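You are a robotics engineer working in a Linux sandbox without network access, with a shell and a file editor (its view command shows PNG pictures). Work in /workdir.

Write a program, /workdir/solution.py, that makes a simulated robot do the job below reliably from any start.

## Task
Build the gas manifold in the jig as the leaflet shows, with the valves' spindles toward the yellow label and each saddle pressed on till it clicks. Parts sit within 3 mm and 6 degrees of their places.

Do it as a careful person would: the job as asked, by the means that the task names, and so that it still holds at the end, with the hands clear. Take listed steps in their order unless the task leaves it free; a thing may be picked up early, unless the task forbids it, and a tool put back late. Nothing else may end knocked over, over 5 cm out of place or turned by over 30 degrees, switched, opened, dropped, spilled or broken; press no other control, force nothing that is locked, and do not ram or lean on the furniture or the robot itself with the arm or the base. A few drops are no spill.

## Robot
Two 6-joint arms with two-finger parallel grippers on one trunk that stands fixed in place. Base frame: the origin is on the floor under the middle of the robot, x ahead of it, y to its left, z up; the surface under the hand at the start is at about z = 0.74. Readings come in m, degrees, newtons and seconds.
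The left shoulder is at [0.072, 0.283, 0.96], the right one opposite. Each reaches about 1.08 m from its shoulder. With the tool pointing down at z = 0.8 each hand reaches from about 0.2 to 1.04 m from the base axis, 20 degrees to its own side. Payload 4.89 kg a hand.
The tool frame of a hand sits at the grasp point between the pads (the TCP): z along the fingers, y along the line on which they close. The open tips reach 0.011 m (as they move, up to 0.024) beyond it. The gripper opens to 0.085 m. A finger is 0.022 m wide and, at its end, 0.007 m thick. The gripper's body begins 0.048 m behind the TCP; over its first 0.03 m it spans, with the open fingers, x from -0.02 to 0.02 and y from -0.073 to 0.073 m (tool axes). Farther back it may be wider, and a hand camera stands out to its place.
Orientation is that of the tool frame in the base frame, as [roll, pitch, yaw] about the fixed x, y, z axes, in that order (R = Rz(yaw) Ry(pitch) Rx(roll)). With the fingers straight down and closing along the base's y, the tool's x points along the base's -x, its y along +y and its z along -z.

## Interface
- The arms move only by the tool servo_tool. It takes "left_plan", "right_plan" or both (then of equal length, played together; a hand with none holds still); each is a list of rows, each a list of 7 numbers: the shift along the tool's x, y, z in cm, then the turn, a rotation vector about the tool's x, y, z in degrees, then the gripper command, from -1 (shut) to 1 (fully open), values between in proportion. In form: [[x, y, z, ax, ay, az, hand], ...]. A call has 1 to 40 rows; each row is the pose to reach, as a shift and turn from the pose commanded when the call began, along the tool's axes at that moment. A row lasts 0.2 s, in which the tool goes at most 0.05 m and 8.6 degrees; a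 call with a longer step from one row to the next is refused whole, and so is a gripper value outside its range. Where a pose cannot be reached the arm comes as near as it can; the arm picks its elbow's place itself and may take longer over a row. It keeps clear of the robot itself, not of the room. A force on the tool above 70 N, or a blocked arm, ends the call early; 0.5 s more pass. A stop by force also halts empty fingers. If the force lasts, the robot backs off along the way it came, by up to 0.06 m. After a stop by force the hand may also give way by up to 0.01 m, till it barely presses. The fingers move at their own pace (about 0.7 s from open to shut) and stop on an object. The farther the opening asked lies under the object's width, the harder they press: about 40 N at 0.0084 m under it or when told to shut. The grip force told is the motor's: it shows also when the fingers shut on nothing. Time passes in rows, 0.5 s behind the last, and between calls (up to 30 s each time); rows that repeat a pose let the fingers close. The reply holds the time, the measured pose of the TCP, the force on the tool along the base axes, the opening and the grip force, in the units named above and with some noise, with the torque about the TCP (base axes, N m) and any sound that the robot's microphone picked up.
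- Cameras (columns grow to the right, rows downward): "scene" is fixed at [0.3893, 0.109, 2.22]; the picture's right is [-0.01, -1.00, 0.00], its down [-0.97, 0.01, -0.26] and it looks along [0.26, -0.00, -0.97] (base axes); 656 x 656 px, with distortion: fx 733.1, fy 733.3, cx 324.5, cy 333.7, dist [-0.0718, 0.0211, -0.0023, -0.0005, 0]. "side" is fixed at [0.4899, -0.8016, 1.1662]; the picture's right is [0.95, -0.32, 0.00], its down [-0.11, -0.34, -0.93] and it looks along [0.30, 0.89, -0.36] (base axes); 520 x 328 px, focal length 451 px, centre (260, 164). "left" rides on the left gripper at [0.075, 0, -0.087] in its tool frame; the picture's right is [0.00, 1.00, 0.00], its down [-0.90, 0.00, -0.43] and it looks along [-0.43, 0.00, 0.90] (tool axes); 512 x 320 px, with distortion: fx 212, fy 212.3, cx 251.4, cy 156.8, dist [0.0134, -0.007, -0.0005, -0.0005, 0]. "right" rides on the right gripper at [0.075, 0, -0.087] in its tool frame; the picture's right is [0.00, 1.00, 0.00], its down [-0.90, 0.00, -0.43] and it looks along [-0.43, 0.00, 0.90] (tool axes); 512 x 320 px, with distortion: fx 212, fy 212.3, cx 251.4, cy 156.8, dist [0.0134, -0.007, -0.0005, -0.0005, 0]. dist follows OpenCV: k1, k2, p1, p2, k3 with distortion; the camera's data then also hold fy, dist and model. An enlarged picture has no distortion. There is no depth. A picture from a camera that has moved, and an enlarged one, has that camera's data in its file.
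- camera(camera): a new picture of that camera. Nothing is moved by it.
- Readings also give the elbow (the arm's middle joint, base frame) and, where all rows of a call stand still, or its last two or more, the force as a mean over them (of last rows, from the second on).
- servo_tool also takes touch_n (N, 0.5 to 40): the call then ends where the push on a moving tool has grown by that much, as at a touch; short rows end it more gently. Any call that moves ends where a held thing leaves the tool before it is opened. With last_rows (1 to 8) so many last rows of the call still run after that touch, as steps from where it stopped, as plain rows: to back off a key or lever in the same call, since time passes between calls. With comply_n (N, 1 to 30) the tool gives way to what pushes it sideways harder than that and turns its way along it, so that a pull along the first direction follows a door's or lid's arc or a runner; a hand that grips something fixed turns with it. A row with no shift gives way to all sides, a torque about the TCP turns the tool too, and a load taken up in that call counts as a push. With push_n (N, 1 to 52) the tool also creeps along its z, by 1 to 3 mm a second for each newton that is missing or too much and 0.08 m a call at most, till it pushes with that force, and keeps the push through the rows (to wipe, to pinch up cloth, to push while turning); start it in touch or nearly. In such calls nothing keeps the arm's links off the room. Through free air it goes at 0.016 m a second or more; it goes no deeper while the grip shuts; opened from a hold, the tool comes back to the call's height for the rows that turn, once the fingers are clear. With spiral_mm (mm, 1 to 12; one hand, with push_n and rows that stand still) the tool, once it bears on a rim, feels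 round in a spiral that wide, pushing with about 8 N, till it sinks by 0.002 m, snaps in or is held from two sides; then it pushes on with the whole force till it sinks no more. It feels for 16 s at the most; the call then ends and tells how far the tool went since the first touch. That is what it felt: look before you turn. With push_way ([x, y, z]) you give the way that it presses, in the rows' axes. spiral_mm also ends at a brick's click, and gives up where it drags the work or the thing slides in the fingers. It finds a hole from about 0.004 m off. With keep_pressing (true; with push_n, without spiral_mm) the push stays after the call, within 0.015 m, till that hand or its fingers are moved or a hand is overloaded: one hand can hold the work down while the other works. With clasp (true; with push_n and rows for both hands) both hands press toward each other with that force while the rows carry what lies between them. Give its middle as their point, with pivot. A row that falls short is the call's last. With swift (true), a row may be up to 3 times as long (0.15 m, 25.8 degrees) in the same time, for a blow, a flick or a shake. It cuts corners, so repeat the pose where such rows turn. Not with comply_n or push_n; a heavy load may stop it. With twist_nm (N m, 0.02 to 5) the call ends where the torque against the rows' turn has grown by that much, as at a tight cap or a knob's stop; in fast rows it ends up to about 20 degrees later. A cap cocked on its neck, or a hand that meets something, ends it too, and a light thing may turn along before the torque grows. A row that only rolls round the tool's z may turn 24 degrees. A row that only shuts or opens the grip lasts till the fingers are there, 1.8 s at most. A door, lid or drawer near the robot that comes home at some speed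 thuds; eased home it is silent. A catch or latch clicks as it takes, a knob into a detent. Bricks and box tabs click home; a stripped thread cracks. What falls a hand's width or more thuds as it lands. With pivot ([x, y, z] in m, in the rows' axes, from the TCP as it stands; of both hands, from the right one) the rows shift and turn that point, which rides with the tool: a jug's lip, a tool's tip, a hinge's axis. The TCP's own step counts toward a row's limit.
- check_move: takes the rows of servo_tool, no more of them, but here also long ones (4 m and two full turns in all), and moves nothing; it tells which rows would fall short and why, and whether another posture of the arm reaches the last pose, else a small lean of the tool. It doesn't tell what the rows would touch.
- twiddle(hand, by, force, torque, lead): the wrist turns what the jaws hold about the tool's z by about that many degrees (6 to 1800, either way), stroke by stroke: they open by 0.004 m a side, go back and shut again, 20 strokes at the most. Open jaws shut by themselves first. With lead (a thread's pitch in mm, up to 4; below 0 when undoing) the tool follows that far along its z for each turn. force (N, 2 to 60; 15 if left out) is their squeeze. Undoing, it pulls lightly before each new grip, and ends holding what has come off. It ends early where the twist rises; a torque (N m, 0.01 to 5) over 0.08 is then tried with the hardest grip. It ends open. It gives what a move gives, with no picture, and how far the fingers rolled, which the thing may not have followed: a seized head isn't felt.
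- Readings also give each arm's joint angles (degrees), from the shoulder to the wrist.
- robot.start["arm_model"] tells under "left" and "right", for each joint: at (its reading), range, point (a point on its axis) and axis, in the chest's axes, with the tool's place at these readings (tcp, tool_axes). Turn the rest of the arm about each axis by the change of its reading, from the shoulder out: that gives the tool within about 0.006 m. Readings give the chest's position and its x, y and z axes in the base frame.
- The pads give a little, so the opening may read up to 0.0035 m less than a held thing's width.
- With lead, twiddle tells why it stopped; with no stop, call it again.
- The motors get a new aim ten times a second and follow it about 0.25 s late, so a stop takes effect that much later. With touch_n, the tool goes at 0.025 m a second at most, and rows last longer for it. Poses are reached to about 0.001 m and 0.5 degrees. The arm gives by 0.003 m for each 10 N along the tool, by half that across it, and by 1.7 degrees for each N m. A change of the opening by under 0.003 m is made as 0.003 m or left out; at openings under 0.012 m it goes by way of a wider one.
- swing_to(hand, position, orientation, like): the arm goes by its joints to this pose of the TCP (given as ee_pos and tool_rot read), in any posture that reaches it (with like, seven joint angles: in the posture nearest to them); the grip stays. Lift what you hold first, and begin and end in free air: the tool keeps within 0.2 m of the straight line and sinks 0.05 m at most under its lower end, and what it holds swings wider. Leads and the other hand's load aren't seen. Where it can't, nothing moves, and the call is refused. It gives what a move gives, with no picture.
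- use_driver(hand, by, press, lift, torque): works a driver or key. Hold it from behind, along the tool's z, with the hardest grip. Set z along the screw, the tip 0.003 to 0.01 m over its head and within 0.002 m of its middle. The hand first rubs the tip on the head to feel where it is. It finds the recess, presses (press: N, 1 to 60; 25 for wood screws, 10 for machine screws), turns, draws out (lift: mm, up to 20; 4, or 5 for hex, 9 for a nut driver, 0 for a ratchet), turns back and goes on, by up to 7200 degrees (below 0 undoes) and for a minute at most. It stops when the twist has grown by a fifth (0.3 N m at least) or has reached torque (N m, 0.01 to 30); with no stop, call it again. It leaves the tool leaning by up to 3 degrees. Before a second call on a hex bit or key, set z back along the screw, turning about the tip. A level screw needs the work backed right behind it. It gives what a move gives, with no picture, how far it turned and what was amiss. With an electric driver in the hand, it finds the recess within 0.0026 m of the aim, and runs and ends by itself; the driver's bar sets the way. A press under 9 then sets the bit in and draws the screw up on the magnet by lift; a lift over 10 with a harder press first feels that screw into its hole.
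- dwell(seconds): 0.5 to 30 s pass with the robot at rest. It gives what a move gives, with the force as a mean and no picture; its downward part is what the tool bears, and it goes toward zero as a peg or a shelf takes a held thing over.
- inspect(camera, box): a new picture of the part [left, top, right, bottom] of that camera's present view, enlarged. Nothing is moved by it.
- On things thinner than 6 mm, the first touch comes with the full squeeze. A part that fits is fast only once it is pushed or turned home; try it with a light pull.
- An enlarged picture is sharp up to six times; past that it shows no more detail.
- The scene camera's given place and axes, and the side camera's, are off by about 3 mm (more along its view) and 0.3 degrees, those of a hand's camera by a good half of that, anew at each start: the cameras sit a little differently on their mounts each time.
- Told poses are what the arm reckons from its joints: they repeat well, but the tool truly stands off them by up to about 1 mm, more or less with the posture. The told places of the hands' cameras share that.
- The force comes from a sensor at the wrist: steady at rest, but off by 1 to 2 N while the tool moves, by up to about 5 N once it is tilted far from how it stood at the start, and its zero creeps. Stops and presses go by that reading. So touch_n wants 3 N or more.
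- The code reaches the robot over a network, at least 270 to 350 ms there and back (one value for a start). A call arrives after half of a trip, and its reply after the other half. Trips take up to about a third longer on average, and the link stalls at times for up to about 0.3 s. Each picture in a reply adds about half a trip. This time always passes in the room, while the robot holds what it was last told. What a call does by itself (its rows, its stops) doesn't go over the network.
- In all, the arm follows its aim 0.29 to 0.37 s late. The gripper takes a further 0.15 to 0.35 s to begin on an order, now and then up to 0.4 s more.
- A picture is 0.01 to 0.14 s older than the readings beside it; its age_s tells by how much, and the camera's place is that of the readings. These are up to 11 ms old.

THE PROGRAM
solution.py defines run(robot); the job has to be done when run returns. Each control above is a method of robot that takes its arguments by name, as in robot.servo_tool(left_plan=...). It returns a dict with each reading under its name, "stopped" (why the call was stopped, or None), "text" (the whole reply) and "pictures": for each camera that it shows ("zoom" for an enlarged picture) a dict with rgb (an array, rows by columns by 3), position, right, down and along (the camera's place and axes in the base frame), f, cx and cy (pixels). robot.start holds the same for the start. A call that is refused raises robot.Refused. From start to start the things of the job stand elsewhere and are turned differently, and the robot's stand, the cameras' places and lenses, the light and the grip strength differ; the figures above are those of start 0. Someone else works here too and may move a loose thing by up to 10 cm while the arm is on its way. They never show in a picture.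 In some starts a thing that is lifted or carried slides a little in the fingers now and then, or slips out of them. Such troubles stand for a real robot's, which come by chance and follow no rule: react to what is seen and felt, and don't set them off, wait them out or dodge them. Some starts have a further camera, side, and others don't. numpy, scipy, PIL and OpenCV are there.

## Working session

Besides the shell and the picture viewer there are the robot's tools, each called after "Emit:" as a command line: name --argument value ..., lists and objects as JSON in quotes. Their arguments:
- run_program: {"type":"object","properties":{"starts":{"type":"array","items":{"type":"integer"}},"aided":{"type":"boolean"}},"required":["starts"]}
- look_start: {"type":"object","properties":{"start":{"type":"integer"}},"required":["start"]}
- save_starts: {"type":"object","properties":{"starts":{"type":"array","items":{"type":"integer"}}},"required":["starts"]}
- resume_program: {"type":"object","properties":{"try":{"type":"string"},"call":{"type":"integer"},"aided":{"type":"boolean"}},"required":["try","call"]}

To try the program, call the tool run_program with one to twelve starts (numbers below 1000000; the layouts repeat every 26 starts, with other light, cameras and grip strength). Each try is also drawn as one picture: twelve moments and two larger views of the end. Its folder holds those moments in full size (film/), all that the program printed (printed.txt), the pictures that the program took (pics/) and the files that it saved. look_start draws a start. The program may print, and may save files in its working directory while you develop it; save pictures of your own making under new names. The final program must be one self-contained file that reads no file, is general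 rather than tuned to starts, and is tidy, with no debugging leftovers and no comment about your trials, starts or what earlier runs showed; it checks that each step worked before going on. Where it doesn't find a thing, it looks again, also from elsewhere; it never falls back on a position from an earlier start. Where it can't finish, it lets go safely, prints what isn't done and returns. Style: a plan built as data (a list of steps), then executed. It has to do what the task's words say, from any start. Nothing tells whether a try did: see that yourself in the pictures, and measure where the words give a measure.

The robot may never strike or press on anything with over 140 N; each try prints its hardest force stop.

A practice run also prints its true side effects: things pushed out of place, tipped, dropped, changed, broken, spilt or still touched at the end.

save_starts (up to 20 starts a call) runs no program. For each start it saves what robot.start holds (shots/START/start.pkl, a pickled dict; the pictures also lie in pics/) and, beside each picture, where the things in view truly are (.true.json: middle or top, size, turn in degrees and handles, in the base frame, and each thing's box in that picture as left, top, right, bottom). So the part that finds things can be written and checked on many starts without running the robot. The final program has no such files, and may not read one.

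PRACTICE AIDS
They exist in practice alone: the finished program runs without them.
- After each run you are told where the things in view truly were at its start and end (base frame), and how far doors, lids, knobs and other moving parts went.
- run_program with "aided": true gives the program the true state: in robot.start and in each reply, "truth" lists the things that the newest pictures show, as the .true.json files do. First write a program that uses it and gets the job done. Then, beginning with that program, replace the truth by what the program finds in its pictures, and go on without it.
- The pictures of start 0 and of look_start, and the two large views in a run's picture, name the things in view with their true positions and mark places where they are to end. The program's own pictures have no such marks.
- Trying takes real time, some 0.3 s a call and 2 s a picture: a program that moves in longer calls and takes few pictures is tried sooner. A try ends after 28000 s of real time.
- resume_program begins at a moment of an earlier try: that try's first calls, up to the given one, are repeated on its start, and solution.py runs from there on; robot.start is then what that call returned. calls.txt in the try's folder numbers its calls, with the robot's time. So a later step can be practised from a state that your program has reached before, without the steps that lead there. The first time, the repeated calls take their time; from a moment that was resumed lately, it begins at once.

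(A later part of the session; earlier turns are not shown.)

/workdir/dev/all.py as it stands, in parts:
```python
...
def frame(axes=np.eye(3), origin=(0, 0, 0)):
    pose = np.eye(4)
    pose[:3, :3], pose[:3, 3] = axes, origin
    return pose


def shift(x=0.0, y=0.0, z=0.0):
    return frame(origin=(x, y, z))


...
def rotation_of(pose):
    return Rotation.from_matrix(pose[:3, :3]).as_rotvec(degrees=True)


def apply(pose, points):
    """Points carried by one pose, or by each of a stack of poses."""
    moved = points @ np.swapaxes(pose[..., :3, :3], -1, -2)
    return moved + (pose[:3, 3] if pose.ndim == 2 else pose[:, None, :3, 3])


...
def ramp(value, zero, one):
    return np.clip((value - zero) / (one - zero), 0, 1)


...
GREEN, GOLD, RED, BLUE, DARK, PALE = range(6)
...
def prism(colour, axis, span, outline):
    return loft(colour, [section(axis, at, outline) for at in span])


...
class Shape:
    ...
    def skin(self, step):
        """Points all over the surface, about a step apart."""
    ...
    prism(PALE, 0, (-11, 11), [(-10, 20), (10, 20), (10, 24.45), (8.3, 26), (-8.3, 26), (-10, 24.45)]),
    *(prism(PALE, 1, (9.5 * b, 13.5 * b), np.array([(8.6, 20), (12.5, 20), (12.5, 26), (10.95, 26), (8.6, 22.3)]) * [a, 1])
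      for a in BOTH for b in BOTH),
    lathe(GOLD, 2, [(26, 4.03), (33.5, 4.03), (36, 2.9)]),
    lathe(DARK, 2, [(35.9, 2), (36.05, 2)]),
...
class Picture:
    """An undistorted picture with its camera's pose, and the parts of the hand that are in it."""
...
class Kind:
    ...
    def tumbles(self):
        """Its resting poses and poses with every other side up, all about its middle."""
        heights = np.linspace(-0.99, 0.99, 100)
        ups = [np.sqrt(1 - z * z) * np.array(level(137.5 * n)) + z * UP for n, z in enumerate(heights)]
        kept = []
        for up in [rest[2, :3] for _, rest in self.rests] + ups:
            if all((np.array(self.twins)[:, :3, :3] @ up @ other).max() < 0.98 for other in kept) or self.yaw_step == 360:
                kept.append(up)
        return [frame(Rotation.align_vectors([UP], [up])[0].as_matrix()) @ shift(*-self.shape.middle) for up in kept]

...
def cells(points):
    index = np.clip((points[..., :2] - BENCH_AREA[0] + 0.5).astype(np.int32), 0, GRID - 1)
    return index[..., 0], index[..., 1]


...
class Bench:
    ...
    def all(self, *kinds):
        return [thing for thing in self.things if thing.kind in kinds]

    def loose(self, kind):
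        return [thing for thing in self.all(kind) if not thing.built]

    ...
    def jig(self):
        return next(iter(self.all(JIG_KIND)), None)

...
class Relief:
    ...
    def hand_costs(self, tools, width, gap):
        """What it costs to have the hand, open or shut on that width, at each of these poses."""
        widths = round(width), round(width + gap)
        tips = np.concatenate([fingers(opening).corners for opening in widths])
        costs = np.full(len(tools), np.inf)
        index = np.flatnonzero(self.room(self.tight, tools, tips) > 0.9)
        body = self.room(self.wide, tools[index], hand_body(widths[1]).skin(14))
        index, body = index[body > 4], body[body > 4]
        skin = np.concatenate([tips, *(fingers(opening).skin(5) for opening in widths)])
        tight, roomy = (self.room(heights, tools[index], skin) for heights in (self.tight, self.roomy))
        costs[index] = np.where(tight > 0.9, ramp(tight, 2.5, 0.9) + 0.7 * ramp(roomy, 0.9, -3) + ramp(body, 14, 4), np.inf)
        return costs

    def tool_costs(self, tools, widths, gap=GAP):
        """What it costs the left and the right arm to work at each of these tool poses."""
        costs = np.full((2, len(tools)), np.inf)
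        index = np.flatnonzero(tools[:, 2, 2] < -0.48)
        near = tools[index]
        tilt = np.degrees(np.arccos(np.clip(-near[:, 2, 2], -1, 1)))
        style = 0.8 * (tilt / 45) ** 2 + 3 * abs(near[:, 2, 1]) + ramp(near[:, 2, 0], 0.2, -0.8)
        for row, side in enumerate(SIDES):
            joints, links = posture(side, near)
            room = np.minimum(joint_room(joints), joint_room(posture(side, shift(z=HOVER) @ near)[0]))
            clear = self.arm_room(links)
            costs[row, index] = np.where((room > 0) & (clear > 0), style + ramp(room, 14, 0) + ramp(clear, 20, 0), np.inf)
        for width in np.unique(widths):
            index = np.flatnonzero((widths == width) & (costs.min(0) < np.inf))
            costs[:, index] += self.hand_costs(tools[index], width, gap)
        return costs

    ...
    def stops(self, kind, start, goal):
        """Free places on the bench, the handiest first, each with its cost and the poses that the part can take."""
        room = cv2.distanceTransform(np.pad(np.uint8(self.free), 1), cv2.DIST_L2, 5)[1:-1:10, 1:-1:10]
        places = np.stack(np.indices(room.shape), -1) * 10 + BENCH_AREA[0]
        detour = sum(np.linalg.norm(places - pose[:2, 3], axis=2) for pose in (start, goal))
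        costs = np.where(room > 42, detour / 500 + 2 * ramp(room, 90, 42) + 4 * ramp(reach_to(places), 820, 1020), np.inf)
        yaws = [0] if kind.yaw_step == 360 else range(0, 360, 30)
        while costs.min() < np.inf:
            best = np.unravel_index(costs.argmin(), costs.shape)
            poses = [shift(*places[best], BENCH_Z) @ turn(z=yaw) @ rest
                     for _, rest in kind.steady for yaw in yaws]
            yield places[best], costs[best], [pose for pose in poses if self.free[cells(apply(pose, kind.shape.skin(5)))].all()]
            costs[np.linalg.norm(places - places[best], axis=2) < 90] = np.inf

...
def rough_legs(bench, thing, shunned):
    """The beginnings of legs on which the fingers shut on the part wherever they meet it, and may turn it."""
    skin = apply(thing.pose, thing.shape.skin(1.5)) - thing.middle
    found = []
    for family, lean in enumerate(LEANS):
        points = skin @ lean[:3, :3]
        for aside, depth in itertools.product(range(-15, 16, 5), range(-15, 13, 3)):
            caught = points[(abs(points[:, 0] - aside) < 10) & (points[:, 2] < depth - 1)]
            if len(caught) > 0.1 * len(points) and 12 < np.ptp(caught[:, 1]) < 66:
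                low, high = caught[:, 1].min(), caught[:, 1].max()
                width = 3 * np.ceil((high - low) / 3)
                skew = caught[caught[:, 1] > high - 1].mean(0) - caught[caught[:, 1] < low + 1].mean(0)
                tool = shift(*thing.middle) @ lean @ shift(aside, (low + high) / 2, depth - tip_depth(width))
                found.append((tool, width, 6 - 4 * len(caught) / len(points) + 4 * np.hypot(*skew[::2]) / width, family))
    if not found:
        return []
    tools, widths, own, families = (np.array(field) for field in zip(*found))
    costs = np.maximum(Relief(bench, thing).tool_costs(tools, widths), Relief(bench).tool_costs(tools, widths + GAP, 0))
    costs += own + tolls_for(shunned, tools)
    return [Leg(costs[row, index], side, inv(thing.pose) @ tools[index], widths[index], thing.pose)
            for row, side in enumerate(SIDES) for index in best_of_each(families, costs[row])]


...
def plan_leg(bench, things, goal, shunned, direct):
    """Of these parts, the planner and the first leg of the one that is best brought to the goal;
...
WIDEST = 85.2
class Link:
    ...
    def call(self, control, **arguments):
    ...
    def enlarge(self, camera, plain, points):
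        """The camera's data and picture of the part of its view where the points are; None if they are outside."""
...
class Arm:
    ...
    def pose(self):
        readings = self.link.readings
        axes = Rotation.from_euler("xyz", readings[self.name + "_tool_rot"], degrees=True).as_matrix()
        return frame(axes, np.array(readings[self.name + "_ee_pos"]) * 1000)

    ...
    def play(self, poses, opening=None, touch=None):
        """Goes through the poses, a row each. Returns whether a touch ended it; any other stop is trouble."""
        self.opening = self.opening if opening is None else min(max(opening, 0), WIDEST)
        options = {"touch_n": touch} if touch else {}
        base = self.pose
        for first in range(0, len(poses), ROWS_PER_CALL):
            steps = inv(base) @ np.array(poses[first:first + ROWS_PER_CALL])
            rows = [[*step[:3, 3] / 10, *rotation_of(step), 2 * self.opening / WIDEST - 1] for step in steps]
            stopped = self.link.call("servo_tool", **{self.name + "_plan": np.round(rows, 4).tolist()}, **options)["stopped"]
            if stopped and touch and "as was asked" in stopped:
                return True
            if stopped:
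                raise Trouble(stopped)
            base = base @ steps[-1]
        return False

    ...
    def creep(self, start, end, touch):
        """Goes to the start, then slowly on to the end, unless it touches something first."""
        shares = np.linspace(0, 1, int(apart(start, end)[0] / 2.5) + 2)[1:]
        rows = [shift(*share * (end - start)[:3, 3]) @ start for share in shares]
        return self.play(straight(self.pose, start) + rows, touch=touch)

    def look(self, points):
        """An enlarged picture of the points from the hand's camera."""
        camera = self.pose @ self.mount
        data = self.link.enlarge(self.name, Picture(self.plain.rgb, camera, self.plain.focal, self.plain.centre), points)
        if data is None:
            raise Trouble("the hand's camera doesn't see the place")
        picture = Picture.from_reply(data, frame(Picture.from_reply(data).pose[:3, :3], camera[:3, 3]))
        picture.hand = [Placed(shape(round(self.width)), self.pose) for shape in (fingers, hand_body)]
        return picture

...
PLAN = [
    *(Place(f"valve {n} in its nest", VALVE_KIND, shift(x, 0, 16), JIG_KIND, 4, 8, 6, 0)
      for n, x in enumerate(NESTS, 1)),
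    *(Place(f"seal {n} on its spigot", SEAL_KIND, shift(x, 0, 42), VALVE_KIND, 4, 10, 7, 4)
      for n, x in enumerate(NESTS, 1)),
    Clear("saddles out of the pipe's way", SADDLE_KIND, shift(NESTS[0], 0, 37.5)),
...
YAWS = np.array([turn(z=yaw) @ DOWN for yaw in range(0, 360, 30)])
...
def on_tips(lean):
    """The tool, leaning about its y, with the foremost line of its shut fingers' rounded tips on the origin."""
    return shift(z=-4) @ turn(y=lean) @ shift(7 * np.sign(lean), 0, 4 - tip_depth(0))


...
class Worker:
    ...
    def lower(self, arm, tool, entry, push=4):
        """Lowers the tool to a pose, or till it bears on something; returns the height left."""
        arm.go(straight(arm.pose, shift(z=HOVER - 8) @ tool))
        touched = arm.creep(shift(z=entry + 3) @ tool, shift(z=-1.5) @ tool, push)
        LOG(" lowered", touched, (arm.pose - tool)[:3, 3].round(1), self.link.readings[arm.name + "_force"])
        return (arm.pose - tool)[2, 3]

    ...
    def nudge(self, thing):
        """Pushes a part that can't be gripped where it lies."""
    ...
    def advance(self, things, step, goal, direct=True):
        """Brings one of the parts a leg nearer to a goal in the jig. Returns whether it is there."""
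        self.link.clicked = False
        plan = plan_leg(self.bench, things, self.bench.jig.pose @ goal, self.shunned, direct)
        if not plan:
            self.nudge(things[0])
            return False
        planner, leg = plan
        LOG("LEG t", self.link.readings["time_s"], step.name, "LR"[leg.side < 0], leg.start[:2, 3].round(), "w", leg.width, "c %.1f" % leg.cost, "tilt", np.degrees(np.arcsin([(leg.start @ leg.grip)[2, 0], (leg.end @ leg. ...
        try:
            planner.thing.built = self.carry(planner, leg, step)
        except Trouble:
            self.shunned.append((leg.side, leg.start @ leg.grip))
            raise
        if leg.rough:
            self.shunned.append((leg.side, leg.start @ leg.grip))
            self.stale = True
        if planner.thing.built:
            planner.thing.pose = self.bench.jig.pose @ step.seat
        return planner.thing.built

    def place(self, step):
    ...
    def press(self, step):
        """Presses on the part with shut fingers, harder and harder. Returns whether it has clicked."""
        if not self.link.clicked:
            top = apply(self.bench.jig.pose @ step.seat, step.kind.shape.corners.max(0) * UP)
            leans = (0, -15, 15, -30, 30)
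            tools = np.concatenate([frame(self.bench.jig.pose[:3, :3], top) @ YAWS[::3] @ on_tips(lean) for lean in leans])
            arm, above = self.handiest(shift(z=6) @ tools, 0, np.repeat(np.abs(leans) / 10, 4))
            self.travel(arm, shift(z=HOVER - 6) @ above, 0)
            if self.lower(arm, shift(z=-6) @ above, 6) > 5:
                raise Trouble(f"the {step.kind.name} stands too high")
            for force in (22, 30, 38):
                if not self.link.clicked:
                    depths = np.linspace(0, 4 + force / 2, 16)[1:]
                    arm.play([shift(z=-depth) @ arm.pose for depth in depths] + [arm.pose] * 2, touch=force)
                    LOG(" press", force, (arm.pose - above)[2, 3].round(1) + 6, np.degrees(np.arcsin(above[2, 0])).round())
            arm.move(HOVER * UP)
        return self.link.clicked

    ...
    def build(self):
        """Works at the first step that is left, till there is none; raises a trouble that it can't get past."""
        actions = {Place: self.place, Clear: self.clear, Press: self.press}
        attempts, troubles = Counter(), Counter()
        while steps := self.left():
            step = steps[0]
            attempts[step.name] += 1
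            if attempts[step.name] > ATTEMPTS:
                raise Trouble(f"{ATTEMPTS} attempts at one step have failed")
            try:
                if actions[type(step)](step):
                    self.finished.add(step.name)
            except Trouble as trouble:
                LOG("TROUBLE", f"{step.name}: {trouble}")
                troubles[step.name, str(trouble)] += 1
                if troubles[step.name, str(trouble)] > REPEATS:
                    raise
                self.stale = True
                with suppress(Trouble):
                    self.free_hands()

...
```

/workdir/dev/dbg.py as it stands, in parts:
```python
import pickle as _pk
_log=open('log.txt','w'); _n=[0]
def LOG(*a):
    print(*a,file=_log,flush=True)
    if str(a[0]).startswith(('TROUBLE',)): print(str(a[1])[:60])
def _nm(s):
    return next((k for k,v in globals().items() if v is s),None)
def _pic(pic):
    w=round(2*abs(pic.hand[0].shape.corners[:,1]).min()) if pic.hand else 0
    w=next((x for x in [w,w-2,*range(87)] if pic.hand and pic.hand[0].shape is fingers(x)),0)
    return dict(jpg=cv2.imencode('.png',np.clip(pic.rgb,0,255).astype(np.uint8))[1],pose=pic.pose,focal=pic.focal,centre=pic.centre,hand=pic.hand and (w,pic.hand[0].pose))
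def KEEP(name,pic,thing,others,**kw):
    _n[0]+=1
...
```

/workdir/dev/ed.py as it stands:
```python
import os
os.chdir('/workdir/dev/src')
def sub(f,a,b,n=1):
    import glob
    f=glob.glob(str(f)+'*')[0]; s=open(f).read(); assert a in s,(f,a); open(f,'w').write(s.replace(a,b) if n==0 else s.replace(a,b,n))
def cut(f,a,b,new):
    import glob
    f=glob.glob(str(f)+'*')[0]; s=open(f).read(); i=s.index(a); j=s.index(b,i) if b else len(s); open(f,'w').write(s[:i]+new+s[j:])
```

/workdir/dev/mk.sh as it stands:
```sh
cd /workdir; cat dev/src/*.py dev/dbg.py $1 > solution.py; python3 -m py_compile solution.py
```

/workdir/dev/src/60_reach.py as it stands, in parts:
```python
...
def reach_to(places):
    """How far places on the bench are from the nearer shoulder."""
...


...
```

```bash
cd /workdir && python3 - <<'P'
exec(open('/workdir/dev/ed.py').read())
sub(90,'''        if not plan:
            self.nudge(things[0])
            return False
        planner, leg = plan
''','''        if not plan:
            self.make_room(things[0])
        return bool(plan) and self.follow(*plan, step)

    def make_room(self, thing):
        """Takes a loose neighbour away from a part that the hand can't get at, or else pushes the part itself."""
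        for step in {step.kind: step for step in PLAN}.values():
            neighbours = [other for other in self.bench.loose(step.kind) if other is not thing and
                          np.linalg.norm(apply(other.pose, other.shape.skin(5)) - thing.middle, axis=1).min() < 32]
            if plan := plan_leg(self.bench, neighbours, self.bench.jig.pose @ step.seat, self.shunned, False):
                self.follow(*plan, step)
                return
        self.nudge(thing)

    def follow(self, planner, leg, step):
        """Does a planned leg and notes how it went. Returns whether the part is now on its seat."""
''')
sub(90,'''        touched = arm.creep(shift(z=entry + 3) @ tool, shift(z=-1.5) @ tool, push)
        LOG(" lowered", touched, ''','''        arm.creep(shift(z=entry + 3) @ tool, shift(z=-1.5) @ tool, push)
        LOG(" lowered", ''')
sub(90,'''            tools = np.concatenate([frame(self.bench.jig.pose[:3, :3], top) @ YAWS[::3] @ on_tips(lean) for lean in leans])
''','''            upright = frame(self.bench.jig.pose[:3, :3], top) @ YAWS[::3]
            tools = np.concatenate([upright @ on_tips(lean) for lean in leans])
''')
sub(90,'''                LOG("TROUBLE", f"{step.name}: {trouble}")
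''','''                LOG("TROUBLE", f"{step.name}: {trouble}")
                print(f"{step.name}: {trouble}")
''')
sub(20,'''    *(prism(PALE, 1, (9.5 * b, 13.5 * b), np.array([(8.6, 20), (12.5, 20), (12.5, 26), (10.95, 26), (8.6, 22.3)]) * [a, 1])
''','''    *(prism(PALE, 1, (9.5 * b, 13.5 * b),
            np.array([(8.6, 20), (12.5, 20), (12.5, 26), (10.95, 26), (8.6, 22.3)]) * [a, 1])
''')
sub(40,'''            if all((np.array(self.twins)[:, :3, :3] @ up @ other).max() < 0.98 for other in kept) or self.yaw_step == 360:
''','''            alike = np.array(self.twins)[:, :3, :3] @ up
            if self.yaw_step == 360 or all((alike @ other).max() < 0.98 for other in kept):
''')
sub(70,'''        costs[index] = np.where(tight > 0.9, ramp(tight, 2.5, 0.9) + 0.7 * ramp(roomy, 0.9, -3) + ramp(body, 14, 4), np.inf)
''','''        closeness = ramp(tight, 2.5, 0.9) + 0.7 * ramp(roomy, 0.9, -3) + ramp(body, 14, 4)
        costs[index] = np.where(tight > 0.9, closeness, np.inf)
''')
sub(70,'''            costs[row, index] = np.where((room > 0) & (clear > 0), style + ramp(room, 14, 0) + ramp(clear, 20, 0), np.inf)
''','''            strain = ramp(room, 14, 0) + ramp(clear, 20, 0)
            costs[row, index] = np.where((room > 0) & (clear > 0), style + strain, np.inf)
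''')
sub(70,'''        costs = np.where(room > 42, detour / 500 + 2 * ramp(room, 90, 42) + 4 * ramp(reach_to(places), 820, 1020), np.inf)
''','''        costs = detour / 500 + 2 * ramp(room, 90, 42) + 4 * ramp(reach_to(places), 820, 1020)
        costs[room <= 42] = np.inf
''')
sub(70,'''            yield places[best], costs[best], [pose for pose in poses if self.free[cells(apply(pose, kind.shape.skin(5)))].all()]
''','''            fitting = [pose for pose in poses if self.free[cells(apply(pose, kind.shape.skin(5)))].all()]
            yield places[best], costs[best], fitting
''')
sub(70,'''                found.append((tool, width, 6 - 4 * len(caught) / len(points) + 4 * np.hypot(*skew[::2]) / width, family))
''','''                cost = 6 - 4 * len(caught) / len(points) + 4 * np.hypot(*skew[::2]) / width
                found.append((tool, width, cost, family))
''')
sub(80,'''            rows = [[*step[:3, 3] / 10, *rotation_of(step), 2 * self.opening / WIDEST - 1] for step in steps]
            stopped = self.link.call("servo_tool", **{self.name + "_plan": np.round(rows, 4).tolist()}, **options)["stopped"]
''','''            rows = [[*step[:3, 3] / 10, *rotation_of(step), 2 * self.opening / WIDEST - 1] for step in steps]
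            options[self.name + "_plan"] = np.round(rows, 4).tolist()
            stopped = self.link.call("servo_tool", **options)["stopped"]
''')
sub(80,'''        data = self.link.enlarge(self.name, Picture(self.plain.rgb, camera, self.plain.focal, self.plain.centre), points)
''','''        plain = Picture(self.plain.rgb, camera, self.plain.focal, self.plain.centre)
        data = self.link.enlarge(self.name, plain, points)
''')
P
sed -i "/startswith(('TROUBLE',))/d" dev/dbg.py
sh dev/final.sh; cat dev/src/60_reach.py
```

```text
2011 lines
# ---------------------------------------------------------------- the arms' reach

SIDES = LEFT, RIGHT = 1, -1
UPPER_ARM, FOREARM, WRIST_ASIDE, WRIST, TOOL = 425.0, 392.0, 134.0, 100.0, 242.0
JOINT_LIMITS = np.array([(-160, 160), (-85, 105), (12, 155), (-55, 260), (25, 155), (-171, 171)])
DOWN = turn(y=180)


def shoulder(side):
    return np.array([60.0, 420.0 * side, 960.0])


def reach_to(places):
    """How far places on the bench are from the nearer shoulder."""
    return np.minimum(*(np.linalg.norm(places - shoulder(side)[:2], axis=-1) for side in SIDES))


def arm_plane(heading):
    """Level unit vectors along and across the plane in which an arm bends."""
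    c, s = np.cos(heading), np.sin(heading)
    return np.stack([c, s, 0 * c], -1), np.stack([-s, c, 0 * c], -1)


def posture(side, tools):
    """For a stack of tool poses: the six joint angles (with a straight elbow out of reach) and points in the arm."""
    x, z = tools[:, :3, 0], tools[:, :3, 2]
    wrist = tools[:, :3, 3] - TOOL * z - shoulder(side)
    distance = np.maximum(np.hypot(*wrist.T[:2]), WRIST_ASIDE)
    heading = np.arctan2(wrist[:, 1], wrist[:, 0]) + side * np.arcsin(WRIST_ASIDE / distance)
    along, across = arm_plane(heading)
    link = unit(np.cross(z, across))
    end = wrist - WRIST * link + side * WRIST_ASIDE * across
    stretch = ((end * end).sum(1) - UPPER_ARM ** 2 - FOREARM ** 2) / (2 * UPPER_ARM * FOREARM)
    bend = np.arccos(np.clip(stretch, -1, 1))
    lean = (np.arctan2((end * along).sum(1), end[:, 2])
            - np.arctan2(FOREARM * np.sin(bend), UPPER_ARM + FOREARM * np.cos(bend)))
    joints = np.degrees(np.stack([
        heading, lean, bend, lean + bend + np.arctan2(link[:, 2], (link * along).sum(1)),
        np.pi / 2 + side * np.arcsin(np.clip((z * across).sum(1), -1, 1)),
        np.arctan2((np.cross(x, link) * z).sum(1), -(link * x).sum(1))], 1))
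    elbow = UPPER_ARM * (np.sin(lean)[:, None] * along + np.cos(lean)[:, None] * UP)
    points = [(elbow + end) / 2, (elbow + 3 * end) / 4, end, end - side * 70 * across, wrist - WRIST * link, wrist]
    return joints, np.stack(points, 1) + shoulder(side)


def tool_poses(side, joints):
    """The tool poses for a stack of joint angles."""
    heading, lean, bend, pitch, swing, roll = np.radians(joints).T[:, :, None]
    along, across = arm_plane(heading[:, 0])
    pitch, swing = pitch - lean - bend, side * (swing - np.pi / 2)
    end = sum(length * (np.sin(angle) * along + np.cos(angle) * UP)
              for length, angle in ((UPPER_ARM, lean), (FOREARM, lean + bend)))
    link = np.cos(pitch) * along + np.sin(pitch) * UP
    z = np.cos(swing) * np.cross(across, link) + np.sin(swing) * across
    x = Rotation.from_rotvec(roll * z).apply(-link)
    origin = shoulder(side) + end + WRIST * link - side * WRIST_ASIDE * across + TOOL * z
    poses = np.tile(np.eye(4), (len(joints), 1, 1))
    poses[:, :3] = np.stack([x, np.cross(z, x), z, origin], 2)
    return poses


def joint_room(joints):
    """How far the nearest joint is from its limit; negative out of reach."""
    return np.minimum(joints - JOINT_LIMITS[:, 0], JOINT_LIMITS[:, 1] - joints).min(1)


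def in_rows(poses_at):
    """The fewest even samples of a path that a row can each go."""
    count = 1
    while True:
        poses = poses_at(np.linspace(0, 1, count + 1)[:, None])
        steps = inv(poses[:-1]) @ poses[1:]
        excess = max(np.linalg.norm(steps[:, :3, 3], axis=1).max() / 46,
                     np.degrees(Rotation.from_matrix(steps[:, :3, :3]).magnitude()).max() / 8.2)
        if excess <= 1:
            return list(poses[1:])
        count = max(count + 1, int(count * excess))


def straight(start, end):
    """Rows along a straight line."""
    rotation = rotation_of(end @ inv(start))
    return in_rows(lambda shares: np.array([
        shift(*share * (end - start)[:3, 3]) @ turned_about(start, start[:3, 3], share * rotation)
        for share in shares]))


def swing(side, start, end, even):
    """Rows along which the joints turn evenly; if even, the height changes evenly too, without a dip."""
    joints = posture(side, np.array([start, end]))[0]

    def poses_at(shares):
        poses = tool_poses(side, joints[0] + shares * (joints[1] - joints[0]))
        if even:
            poses[:, 2, 3] = start[2, 3] + shares[:, 0] * (end - start)[2, 3]
        return poses

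    return in_rows(poses_at)
```

```bash
cd /workdir && sh dev/mk.sh
```

```text
(no output)
```

Emit:
run_program --starts '[61,63,64,78,79,80,81,82,83,84,85,86]'

```text
start 61: the program ran to its end; ended at 307 s after 120 calls; force stops 0; side effects: none; picture: runs/031_start61/film.png
truly, at the start (base frame, m): short manifold pipe middle [0.711, -0.002, 0.769], turned -98.0 degrees; clip-on valve middle [0.764, 0.343, 0.758], turned 156.0 degrees; valve seal middle [0.856, -0.259, 0.762], turned -98.0 degrees; clip-on valve middle [0.817, 0.489, 0.758], turned 124.0 degrees; valve seal middle [0.851, -0.301, 0.762], turned -98.0 degrees; clip-on valve middle [0.677, 0.289, 0.758], turned 97.0 degrees; valve seal middle [0.845, -0.342, 0.762], turned -98.0 degrees; clip-on valve middle [0.888, 0.291, 0.758], turned -20.0 degrees; valve seal middle [0.84, -0.384, 0.762], turned -98.0 degrees; spring saddle middle [0.653, -0.326, 0.748], turned -22.0 degrees; spring saddle middle [0.911, -0.2, 0.748], turned 106.0 degrees; spring saddle middle [0.919, -0.253, 0.748], turned 169.0 degrees; spring saddle middle [0.894, -0.109, 0.748], turned -169.0 degrees; seal board middle [0.848, -0.322, 0.751], turned -98.0 degrees
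truly, at the end (base frame, m): short manifold pipe middle [0.711, -0.002, 0.769], turned -98.0 degrees; clip-on valve middle [0.819, 0.113, 0.774], turned -90.0 degrees; valve seal middle [0.856, -0.259, 0.762], turned -98.0 degrees; clip-on valve middle [0.819, 0.037, 0.774], turned -90.0 degrees; valve seal middle [0.851, -0.301, 0.762], turned -98.0 degrees; clip-on valve middle [0.82, -0.037, 0.774], turned -90.0 degrees; valve seal middle [0.845, -0.342, 0.762], turned -98.0 degrees; clip-on valve middle [0.82, -0.112, 0.774], turned -90.0 degrees; valve seal middle [0.84, -0.384, 0.762], turned -98.0 degrees; spring saddle middle [0.653, -0.326, 0.748], turned -22.0 degrees; spring saddle middle [0.911, -0.2, 0.748], turned 106.0 degrees; spring saddle middle [0.919, -0.253, 0.748], turned 169.0 degrees; spring saddle middle [0.894, -0.109, 0.748], turned -169.0 degrees
valve 2 in its nest: the valve isn't where it was
seal 1 on its spigot: the hand can't get at the part
seal 1 on its spigot: the hand can't get at the part
seal 1 on its spigot: the hand can't get at the part
seal 1 on its spigot: the hand can't get at the part
seal 1 on its spigot: the hand can't get at the part
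Stopped: the hand can't get at the part. Not done: seal 1 on its spigot, seal 2 on its spigot, seal 3 on its spigot, seal 4 on its spigot, saddles out of the pipe's way, pipe on the valves, saddle 1 over its valve, saddle 1 pressed till it clicks, saddle 2 over its valve, saddle 2 pressed till it clicks, saddle 3 over its valve, saddle 3 pressed till it clicks, saddle 4 over its valve, saddle 4 pressed till it clicks.

start 63: the program ran to its end; ended at 994 s after 409 calls; force stops 0; side effects: none; picture: runs/031_start63/film.png
truly, at the start (base frame, m): short manifold pipe middle [0.732, 0.078, 0.769], turned 89.0 degrees; clip-on valve middle [1.014, 0.292, 0.758], turned 13.0 degrees; valve seal middle [0.904, -0.255, 0.762], turned -92.0 degrees; clip-on valve middle [1.025, 0.49, 0.758], turned 125.0 degrees; valve seal middle [0.903, -0.297, 0.762], turned -92.0 degrees; clip-on valve middle [0.9, 0.368, 0.758], turned 99.0 degrees; valve seal middle [0.902, -0.339, 0.762], turned -92.0 degrees; clip-on valve middle [0.815, 0.091, 0.758], turned 43.0 degrees; valve seal middle [0.901, -0.381, 0.762], turned -92.0 degrees; spring saddle middle [0.702, -0.418, 0.748], turned -151.0 degrees; spring saddle middle [0.976, -0.413, 0.748], turned 64.0 degrees; spring saddle middle [0.969, -0.03, 0.748], turned -86.0 degrees; spring saddle middle [0.815, -0.314, 0.748], turned -90.0 degrees; seal board middle [0.902, -0.318, 0.751], turned -92.0 degrees
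truly, at the end (base frame, m): short manifold pipe middle [0.732, 0.078, 0.769], turned 89.0 degrees; clip-on valve middle [0.869, 0.013, 0.774], turned -90.0 degrees; valve seal middle [0.88, 0.088, 0.784], turned 54.0 degrees; clip-on valve middle [0.869, -0.062, 0.774], turned -90.0 degrees; valve seal middle [0.88, 0.013, 0.784], turned 174.0 degrees; clip-on valve middle [0.869, 0.087, 0.774], turned -90.0 degrees; valve seal middle [0.88, 0.163, 0.784], turned 48.0 degrees; clip-on valve middle [0.869, 0.163, 0.774], turned -90.0 degrees; valve seal middle [1.072, -0.065, 0.743], turned 136.0 degrees; spring saddle middle [0.702, -0.418, 0.748], turned -151.0 degrees; spring saddle middle [0.976, -0.413, 0.748], turned 64.0 degrees; spring saddle middle [0.969, -0.03, 0.748], turned -86.0 degrees; spring saddle middle [0.815, -0.314, 0.748], turned -90.0 degrees
seal 2 on its spigot: stopped in row 1 (right hand): the held thing left the tool; the commanded pose is now the measured one
seal 2 on its spigot: stopped in row 20 (right hand): the held thing left the tool; the commanded pose is now the measured one
Stopped: 16 attempts at one step have failed. Not done: seal 4 on its spigot, saddles out of the pipe's way, pipe on the valves, saddle 1 over its valve, saddle 1 pressed till it clicks, saddle 2 over its valve, saddle 2 pressed till it clicks, saddle 3 over its valve, saddle 3 pressed till it clicks, saddle 4 over its valve, saddle 4 pressed till it clicks.

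start 64: the program ran to its end; ended at 820 s after 354 calls; force stops 0; side effects: none; picture: runs/031_start64/film.png
truly, at the start (base frame, m): short manifold pipe middle [0.742, 0.061, 0.769], turned -90.0 degrees; clip-on valve middle [0.984, 0.389, 0.758], turned -167.0 degrees; valve seal middle [0.934, -0.184, 0.762], turned -65.0 degrees; clip-on valve middle [0.657, 0.164, 0.758], turned -18.0 degrees; valve seal middle [0.952, -0.222, 0.762], turned -65.0 degrees; clip-on valve middle [0.947, 0.146, 0.758], turned -13.0 degrees; valve seal middle [0.969, -0.261, 0.762], turned -65.0 degrees; clip-on valve middle [0.747, 0.409, 0.758], turned -20.0 degrees; valve seal middle [0.987, -0.299, 0.762], turned -65.0 degrees; spring saddle middle [0.841, -0.216, 0.748], turned 38.0 degrees; spring saddle middle [1.057, -0.338, 0.748], turned 152.0 degrees; spring saddle middle [0.906, 0.058, 0.748], turned -55.0 degrees; spring saddle middle [0.676, -0.123, 0.748], turned 41.0 degrees; seal board middle [0.96, -0.241, 0.751], turned -65.0 degrees
truly, at the end (base frame, m): short manifold pipe middle [0.83, 0.055, 0.813], turned -90.0 degrees; clip-on valve middle [0.82, 0.063, 0.774], turned -90.0 degrees; clip-on valve middle [0.82, 0.137, 0.774], turned -90.0 degrees; clip-on valve middle [0.819, -0.013, 0.774], turned -91.0 degrees; clip-on valve middle [0.819, 0.213, 0.774], turned -90.0 degrees; valve seal middle [0.831, 0.213, 0.784], turned -84.0 degrees; spring saddle middle [0.831, 0.137, 0.791], turned 90.0 degrees; spring saddle middle [0.831, 0.063, 0.791], turned -90.0 degrees; spring saddle middle [0.83, -0.013, 0.791], turned 90.0 degrees; spring saddle middle [0.83, 0.213, 0.791], turned -90.0 degrees
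seal 4 on its spigot: the seal isn't where it was

start 78: the program ran to its end; ended at 794 s after 316 calls; force stops 0; side effects: none; picture: runs/031_start78/film.png
truly, at the start (base frame, m): short manifold pipe middle [0.698, 0.062, 0.769], turned 78.0 degrees; clip-on valve middle [1.06, 0.408, 0.758], turned -36.0 degrees; valve seal middle [0.943, -0.229, 0.762], turned -100.0 degrees; clip-on valve middle [0.727, 0.382, 0.758], turned 63.0 degrees; valve seal middle [0.936, -0.271, 0.762], turned -100.0 degrees; clip-on valve middle [0.891, 0.565, 0.758], turned -138.0 degrees; valve seal middle [0.928, -0.312, 0.762], turned -100.0 degrees; clip-on valve middle [0.897, 0.378, 0.758], turned 7.0 degrees; valve seal middle [0.921, -0.353, 0.762], turned -100.0 degrees; spring saddle middle [0.682, -0.208, 0.748], turned 107.0 degrees; spring saddle middle [0.951, 0.029, 0.748], turned 62.0 degrees; spring saddle middle [0.92, -0.029, 0.748], turned 4.0 degrees; spring saddle middle [0.935, -0.126, 0.748], turned 115.0 degrees
truly, at the end (base frame, m): short manifold pipe middle [0.83, 0.053, 0.813], turned -90.0 degrees; clip-on valve middle [0.82, -0.013, 0.774], turned -90.0 degrees; clip-on valve middle [0.819, 0.212, 0.774], turned -90.0 degrees; valve seal middle [0.83, -0.013, 0.784], turned 84.0 degrees; clip-on valve middle [0.819, 0.137, 0.774], turned -90.0 degrees; valve seal middle [0.83, 0.137, 0.784], turned 27.0 degrees; clip-on valve middle [0.819, 0.062, 0.774], turned -90.0 degrees; valve seal middle [0.83, 0.062, 0.784], turned 3.0 degrees; spring saddle middle [0.83, 0.212, 0.791], turned -90.0 degrees; spring saddle middle [0.83, 0.137, 0.791], turned -91.0 degrees; spring saddle middle [0.83, -0.013,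 0.791], turned 90.0 degrees; spring saddle middle [0.83, 0.062, 0.791], turned 90.0 degrees
saddle 4 over its valve: the saddle isn't where it was

start 79: the program ran to its end; ended at 1595 s after 591 calls; force stops 0; side effects: none; picture: runs/031_start79/film.png
truly, at the start (base frame, m): short manifold pipe middle [0.722, -0.045, 0.769], turned -90.0 degrees; clip-on valve middle [1.039, 0.305, 0.758], turned 139.0 degrees; valve seal middle [0.922, -0.249, 0.762], turned -84.0 degrees; clip-on valve middle [0.943, 0.233, 0.758], turned -178.0 degrees; valve seal middle [0.927, -0.29, 0.762], turned -84.0 degrees; clip-on valve middle [0.757, 0.409, 0.758], turned -48.0 degrees; valve seal middle [0.931, -0.332, 0.762], turned -84.0 degrees; clip-on valve middle [0.922, 0.099, 0.758], turned -24.0 degrees; valve seal middle [0.935, -0.374, 0.762], turned -84.0 degrees; spring saddle middle [0.806, -0.309, 0.748], turned -170.0 degrees; spring saddle middle [1.029, -0.295, 0.748], turned -91.0 degrees; spring saddle middle [0.745, -0.445, 0.748], turned 80.0 degrees; spring saddle middle [0.776, -0.372, 0.748], turned -138.0 degrees
truly, at the end (base frame, m): short manifold pipe middle [0.83, -0.045, 0.813], turned -90.0 degrees; clip-on valve middle [0.819, -0.112, 0.774], turned -90.0 degrees; valve seal middle [0.831, 0.038, 0.784], turned 33.0 degrees; clip-on valve middle [0.82, 0.038, 0.774], turned -90.0 degrees; valve seal middle [0.83, -0.112, 0.784], turned 98.0 degrees; clip-on valve middle [0.819, 0.112, 0.774], turned -89.0 degrees; valve seal middle [0.83, 0.112, 0.784], turned 38.0 degrees; clip-on valve middle [0.82, -0.038, 0.774], turned -90.0 degrees; valve seal middle [0.83, -0.038, 0.784], turned 104.0 degrees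; spring saddle middle [0.83, 0.112, 0.791], turned -89.0 degrees; spring saddle middle [0.831, -0.038, 0.791], turned 90.0 degrees; spring saddle middle [0.831, 0.038, 0.791], turned -90.0 degrees; spring saddle middle [0.83, -0.112, 0.791], turned 90.0 degrees
seal 1 on its spigot: the seal isn't in the fingers as it should be
seal 1 on its spigot: stopped in row 16 (right hand): the held thing left the tool; the commanded pose is now the measured one
seal 1 on its spigot: stopped in row 3 (right hand): the held thing left the tool; the commanded pose is now the measured one
seal 3 on its spigot: the seal isn't in the fingers as it should be
seal 3 on its spigot: stopped in row 5 (right hand): the held thing left the tool; the commanded pose is now the measured one
seal 4 on its spigot: stopped in row 2 (right hand): the held thing left the tool; the commanded pose is now the measured one
seal 4 on its spigot: the seal isn't where it was

start 80: the program ran to its end; ended at 875 s after 371 calls; force stops 0; side effects: none; picture: runs/031_start80/film.png
truly, at the start (base frame, m): short manifold pipe middle [0.689, 0.205, 0.769], turned 97.0 degrees; clip-on valve middle [0.72, 0.542, 0.758], turned -35.0 degrees; valve seal middle [0.932, -0.228, 0.762], turned -72.0 degrees; clip-on valve middle [0.958, 0.327, 0.758], turned -35.0 degrees; valve seal middle [0.946, -0.267, 0.762], turned -72.0 degrees; clip-on valve middle [0.808, 0.448, 0.758], turned 70.0 degrees; valve seal middle [0.959, -0.307, 0.762], turned -72.0 degrees; clip-on valve middle [0.95, 0.22, 0.758], turned 143.0 degrees; valve seal middle [0.972, -0.347, 0.762], turned -72.0 degrees; spring saddle middle [0.822, -0.269, 0.748], turned 119.0 degrees; spring saddle middle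 [0.747, -0.095, 0.748], turned -47.0 degrees; spring saddle middle [0.736, -0.152, 0.748], turned 101.0 degrees; spring saddle middle [1.0, -0.042, 0.748], turned 17.0 degrees; seal board middle [0.952, -0.287, 0.751], turned -72.0 degrees
truly, at the end (base frame, m): short manifold pipe middle [0.83, 0.054, 0.813], turned -90.0 degrees; clip-on valve middle [0.842, 0.137, 0.774], turned 90.0 degrees; valve seal middle [0.83, 0.213, 0.784], turned 65.0 degrees; clip-on valve middle [0.819, -0.013, 0.774], turned -90.0 degrees; valve seal middle [0.831, -0.013, 0.784], turned -81.0 degrees; clip-on valve middle [0.82, 0.213, 0.774], turned -90.0 degrees; valve seal middle [0.83, 0.138, 0.784], turned 79.0 degrees; clip-on valve middle [0.82, 0.063, 0.774], turned -90.0 degrees; valve seal middle [0.831, 0.063, 0.784], turned 80.0 degrees; spring saddle middle [0.831, 0.063, 0.791], turned 90.0 degrees; spring saddle middle [0.831, 0.213, 0.791], turned 90.0 degrees; spring saddle middle [0.831, 0.137, 0.791], turned -90.0 degrees; spring saddle middle [0.83, -0.013, 0.791], turned 90.0 degrees
valve 2 in its nest: the valve isn't where it was
seal 4 on its spigot: stopped in row 1 (right hand): the held thing left the tool; the commanded pose is now the measured one
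saddle 2 over its valve: stopped in row 4 (right hand): the held thing left the tool; the commanded pose is now the measured one
saddle 3 over its valve: the saddle isn't where it was

start 81: the program ran to its end; ended at 717 s after 310 calls; force stops 0; side effects: none; picture: runs/031_start81/film.png
truly, at the start (base frame, m): short manifold pipe middle [0.728, 0.078, 0.769], turned -88.0 degrees; clip-on valve middle [0.73, 0.453, 0.758], turned -77.0 degrees; valve seal middle [0.953, -0.035, 0.762], turned -120.0 degrees; clip-on valve middle [0.921, 0.337, 0.758], turned 138.0 degrees; valve seal middle [0.932, -0.071, 0.762], turned -120.0 degrees; clip-on valve middle [1.004, 0.388, 0.758], turned -177.0 degrees; valve seal middle [0.911, -0.108, 0.762], turned -120.0 degrees; clip-on valve middle [0.913, 0.435, 0.758], turned -123.0 degrees; valve seal middle [0.89, -0.144, 0.762], turned -120.0 degrees; spring saddle middle [0.797, -0.148, 0.748], turned 13.0 degrees; spring saddle middle [0.667, -0.035, 0.748], turned -93.0 degrees; spring saddle middle [0.655, 0.19, 0.748], turned -142.0 degrees; spring saddle middle [0.875, -0.239, 0.748], turned -112.0 degrees; seal board middle [0.922, -0.089, 0.751], turned -120.0 degrees
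truly, at the end (base frame, m): short manifold pipe middle [0.83, 0.154, 0.813], turned -90.0 degrees; clip-on valve middle [0.819, 0.312, 0.774], turned -90.0 degrees; valve seal middle [0.831, 0.087, 0.784], turned -17.0 degrees; clip-on valve middle [0.819, 0.162, 0.774], turned -90.0 degrees; valve seal middle [0.83, 0.237, 0.784], turned 17.0 degrees; clip-on valve middle [0.819, 0.087, 0.774], turned -90.0 degrees; valve seal middle [0.83, 0.162, 0.784], turned 17.0 degrees; clip-on valve middle [0.819, 0.237, 0.774], turned -90.0 degrees; valve seal middle [0.83, 0.312, 0.784], turned 26.0 degrees; spring saddle middle [0.83, 0.237, 0.791], turned -90.0 degrees; spring saddle middle [0.83, 0.162, 0.791], turned -90.0 degrees; spring saddle middle [0.83, 0.312, 0.791], turned -90.0 degrees; spring saddle middle [0.83, 0.087, 0.791], turned -90.0 degrees
saddle 4 over its valve: the saddle wouldn't go into its place

start 82: the program ran to its end; ended at 779 s after 331 calls; force stops 0; side effects: none; picture: runs/031_start82/film.png
truly, at the start (base frame, m): short manifold pipe middle [0.72, 0.021, 0.769], turned 109.0 degrees; clip-on valve middle [0.843, 0.375, 0.758], turned 176.0 degrees; valve seal middle [0.93, -0.197, 0.762], turned -70.0 degrees; clip-on valve middle [0.933, 0.44, 0.758], turned -169.0 degrees; valve seal middle [0.944, -0.237, 0.762], turned -70.0 degrees; clip-on valve middle [0.787, 0.368, 0.758], turned 173.0 degrees; valve seal middle [0.959, -0.276, 0.762], turned -70.0 degrees; clip-on valve middle [0.959, 0.253, 0.758], turned 24.0 degrees; valve seal middle [0.973, -0.315, 0.762], turned -70.0 degrees; spring saddle middle [0.763, -0.395, 0.748], turned 25.0 degrees; spring saddle middle [0.816, -0.237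, 0.748], turned 119.0 degrees; spring saddle middle [0.948, 0.073, 0.748], turned 22.0 degrees; spring saddle middle [1.081, -0.383, 0.748], turned 102.0 degrees
truly, at the end (base frame, m): short manifold pipe middle [0.829, 0.055, 0.813], turned -90.0 degrees; clip-on valve middle [0.819, 0.212, 0.774], turned -90.0 degrees; valve seal middle [0.83, -0.012, 0.784], turned 90.0 degrees; clip-on valve middle [0.819, 0.063, 0.774], turned -90.0 degrees; valve seal middle [0.83, 0.212, 0.784], turned -71.0 degrees; clip-on valve middle [0.819, 0.138, 0.774], turned -90.0 degrees; valve seal middle [0.83, 0.138, 0.784], turned 68.0 degrees; clip-on valve middle [0.819, -0.013, 0.774], turned -90.0 degrees; valve seal middle [0.83, 0.063, 0.784], turned 97.0 degrees; spring saddle middle [0.83, 0.212, 0.791], turned -90.0 degrees; spring saddle middle [0.83, 0.138, 0.791], turned -90.0 degrees; spring saddle middle [0.83, -0.013, 0.791], turned 90.0 degrees; spring saddle middle [0.83, 0.063, 0.791], turned -90.0 degrees
valve 1 in its nest: the valve isn't where it was
seal 2 on its spigot: the seal isn't in the fingers as it should be

start 83: the program ran to its end; ended at 722 s after 303 calls; force stops 0; side effects: none; picture: runs/031_start83/film.png
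truly, at the start (base frame, m): short manifold pipe middle [0.694, -0.139, 0.769], turned 93.0 degrees; clip-on valve middle [0.699, 0.196, 0.758], turned -128.0 degrees; valve seal middle [0.918, -0.156, 0.762], turned -86.0 degrees; clip-on valve middle [0.841, 0.325, 0.758], turned -100.0 degrees; valve seal middle [0.921, -0.197, 0.762], turned -86.0 degrees; clip-on valve middle [0.867, 0.416, 0.758], turned 45.0 degrees; valve seal middle [0.924, -0.239, 0.762], turned -86.0 degrees; clip-on valve middle [1.041, 0.293, 0.758], turned 147.0 degrees; valve seal middle [0.926, -0.281, 0.762], turned -86.0 degrees; spring saddle middle [0.894, -0.348, 0.748], turned -41.0 degrees; spring saddle middle [1.053, -0.392, 0.748], turned -155.0 degrees; spring saddle middle [0.768, -0.112, 0.748], turned -26.0 degrees; spring saddle middle [0.825, -0.275, 0.748], turned -68.0 degrees
truly, at the end (base frame, m): short manifold pipe middle [0.83, 0.005, 0.813], turned -90.0 degrees; clip-on valve middle [0.819, 0.012, 0.774], turned -89.0 degrees; clip-on valve middle [0.819, 0.087, 0.774], turned -90.0 degrees; clip-on valve middle [0.82, 0.163, 0.774], turned -90.0 degrees; clip-on valve middle [0.82, -0.063, 0.774], turned -90.0 degrees; spring saddle middle [0.83, 0.012, 0.791], turned -90.0 degrees; spring saddle middle [0.831, -0.063, 0.791], turned 90.0 degrees; spring saddle middle [0.83, 0.087, 0.791], turned 90.0 degrees; spring saddle middle [0.831, 0.163, 0.791], turned -90.0 degrees

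start 84: the program ran to its end; ended at 797 s after 331 calls; force stops 0; side effects: none; picture: runs/031_start84/film.png
truly, at the start (base frame, m): short manifold pipe middle [0.699, 0.194, 0.769], turned 93.0 degrees; clip-on valve middle [0.872, 0.266, 0.758], turned 175.0 degrees; valve seal middle [0.865, -0.289, 0.762], turned -51.0 degrees; clip-on valve middle [0.936, 0.104, 0.758], turned 33.0 degrees; valve seal middle [0.891, -0.322, 0.762], turned -51.0 degrees; clip-on valve middle [0.94, 0.41, 0.758], turned 171.0 degrees; valve seal middle [0.918, -0.355, 0.762], turned -51.0 degrees; clip-on valve middle [0.703, 0.472, 0.758], turned 142.0 degrees; valve seal middle [0.944, -0.387, 0.762], turned -51.0 degrees; spring saddle middle [0.947, -0.071, 0.748], turned 139.0 degrees; spring saddle middle [1.091, -0.285, 0.748], turned -141.0 degrees; spring saddle middle [0.678, -0.165, 0.748], turned 154.0 degrees; spring saddle middle [0.662, -0.222, 0.748], turned -161.0 degrees; seal board middle [0.905, -0.338, 0.751], turned -51.0 degrees
truly, at the end (base frame, m): short manifold pipe middle [0.83, -0.045, 0.813], turned -90.0 degrees; clip-on valve middle [0.82, -0.038, 0.774], turned -90.0 degrees; valve seal middle [0.83, -0.038, 0.784], turned 134.0 degrees; clip-on valve middle [0.819, -0.112, 0.774], turned -90.0 degrees; valve seal middle [0.83, -0.112, 0.784], turned -77.0 degrees; clip-on valve middle [0.82, 0.112, 0.774], turned -90.0 degrees; valve seal middle [0.831, 0.038, 0.784], turned 7.0 degrees; clip-on valve middle [0.82, 0.037, 0.774], turned -90.0 degrees; valve seal middle [0.83, 0.112, 0.784], turned 97.0 degrees; spring saddle middle [0.83, -0.112, 0.791], turned 90.0 degrees; spring saddle middle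 [0.831, 0.037, 0.791], turned 90.0 degrees; spring saddle middle [0.831, -0.038, 0.791], turned 90.0 degrees; spring saddle middle [0.831, 0.112, 0.791], turned -90.0 degrees
seal 3 on its spigot: stopped in row 4 (right hand): the held thing left the tool; the commanded pose is now the measured one

start 85: the program ran to its end; ended at 693 s after 315 calls; force stops 0; side effects: none; picture: runs/031_start85/film.png
truly, at the start (base frame, m): short manifold pipe middle [0.734, 0.01, 0.769], turned -92.0 degrees; clip-on valve middle [1.036, 0.279, 0.758], turned -19.0 degrees; valve seal middle [0.839, -0.291, 0.762], turned -75.0 degrees; clip-on valve middle [0.97, 0.411, 0.758], turned 14.0 degrees; valve seal middle [0.85, -0.332, 0.762], turned -75.0 degrees; clip-on valve middle [0.922, 0.269, 0.758], turned -112.0 degrees; valve seal middle [0.861, -0.372, 0.762], turned -75.0 degrees; clip-on valve middle [0.91, 0.153, 0.758], turned -64.0 degrees; valve seal middle [0.872, -0.413, 0.762], turned -75.0 degrees; spring saddle middle [0.666, -0.237, 0.748], turned -113.0 degrees; spring saddle middle [0.663, -0.062, 0.748], turned -106.0 degrees; spring saddle middle [0.771, -0.42, 0.748], turned -139.0 degrees; spring saddle middle [0.999, -0.343, 0.748], turned -75.0 degrees
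truly, at the end (base frame, m): short manifold pipe middle [0.83, -0.045, 0.813], turned -90.0 degrees; clip-on valve middle [0.82, -0.113, 0.774], turned -90.0 degrees; valve seal middle [0.831, 0.112, 0.784], turned 88.0 degrees; clip-on valve middle [0.819, -0.037, 0.774], turned -90.0 degrees; valve seal middle [0.83, -0.037, 0.784], turned -55.0 degrees; clip-on valve middle [0.82, 0.037, 0.774], turned -90.0 degrees; valve seal middle [0.83, 0.037, 0.784], turned -76.0 degrees; clip-on valve middle [0.82, 0.113, 0.774], turned -90.0 degrees; valve seal middle [0.83, -0.113, 0.784], turned -74.0 degrees; spring saddle middle [0.831, 0.113, 0.791], turned -90.0 degrees; spring saddle middle [0.831, 0.037, 0.791], turned 90.0 degrees; spring saddle middle [0.831, -0.113, 0.791], turned 90.0 degrees; spring saddle middle [0.83, -0.037, 0.791], turned -90.0 degrees
seal 2 on its spigot: the seal isn't in the fingers as it should be
seal 3 on its spigot: the seal isn't in the fingers as it should be

start 86: the program ran to its end; ended at 813 s after 364 calls; force stops 0; side effects: none; picture: runs/031_start86/film.png
truly, at the start (base frame, m): short manifold pipe middle [0.709, 0.128, 0.769], turned 80.0 degrees; clip-on valve middle [0.731, 0.512, 0.758], turned 58.0 degrees; valve seal middle [0.78, -0.249, 0.762], turned -54.0 degrees; clip-on valve middle [0.943, 0.311, 0.758], turned 127.0 degrees; valve seal middle [0.805, -0.283, 0.762], turned -54.0 degrees; clip-on valve middle [0.985, 0.418, 0.758], turned 78.0 degrees; valve seal middle [0.829, -0.318, 0.762], turned -54.0 degrees; clip-on valve middle [1.003, 0.531, 0.758], turned -109.0 degrees; valve seal middle [0.854, -0.352, 0.762], turned -54.0 degrees; spring saddle middle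 [1.052, -0.223, 0.748], turned 125.0 degrees; spring saddle middle [0.674, -0.224, 0.748], turned -121.0 degrees; spring saddle middle [1.064, -0.169, 0.748], turned -16.0 degrees; spring saddle middle [0.795, -0.177, 0.748], turned -50.0 degrees; seal board middle [0.817, -0.301, 0.751], turned -54.0 degrees
truly, at the end (base frame, m): short manifold pipe middle [0.83, 0.055, 0.813], turned -90.0 degrees; clip-on valve middle [0.819, 0.138, 0.774], turned -90.0 degrees; valve seal middle [0.831, 0.212, 0.784], turned -91.0 degrees; clip-on valve middle [0.82, 0.212, 0.774], turned -90.0 degrees; valve seal middle [0.831, 0.138, 0.784], turned 23.0 degrees; clip-on valve middle [0.819, 0.062, 0.774], turned -90.0 degrees; valve seal middle [0.831, 0.063, 0.784], turned 65.0 degrees; clip-on valve middle [0.82, -0.012, 0.774], turned -90.0 degrees; valve seal middle [0.831, -0.012, 0.784], turned 159.0 degrees; spring saddle middle [0.831, -0.012, 0.791], turned 90.0 degrees; spring saddle middle [0.83, 0.138, 0.791], turned -90.0 degrees; spring saddle middle [0.83, 0.062, 0.791], turned -90.0 degrees; spring saddle middle [0.831, 0.212, 0.791], turned 90.0 degrees
```

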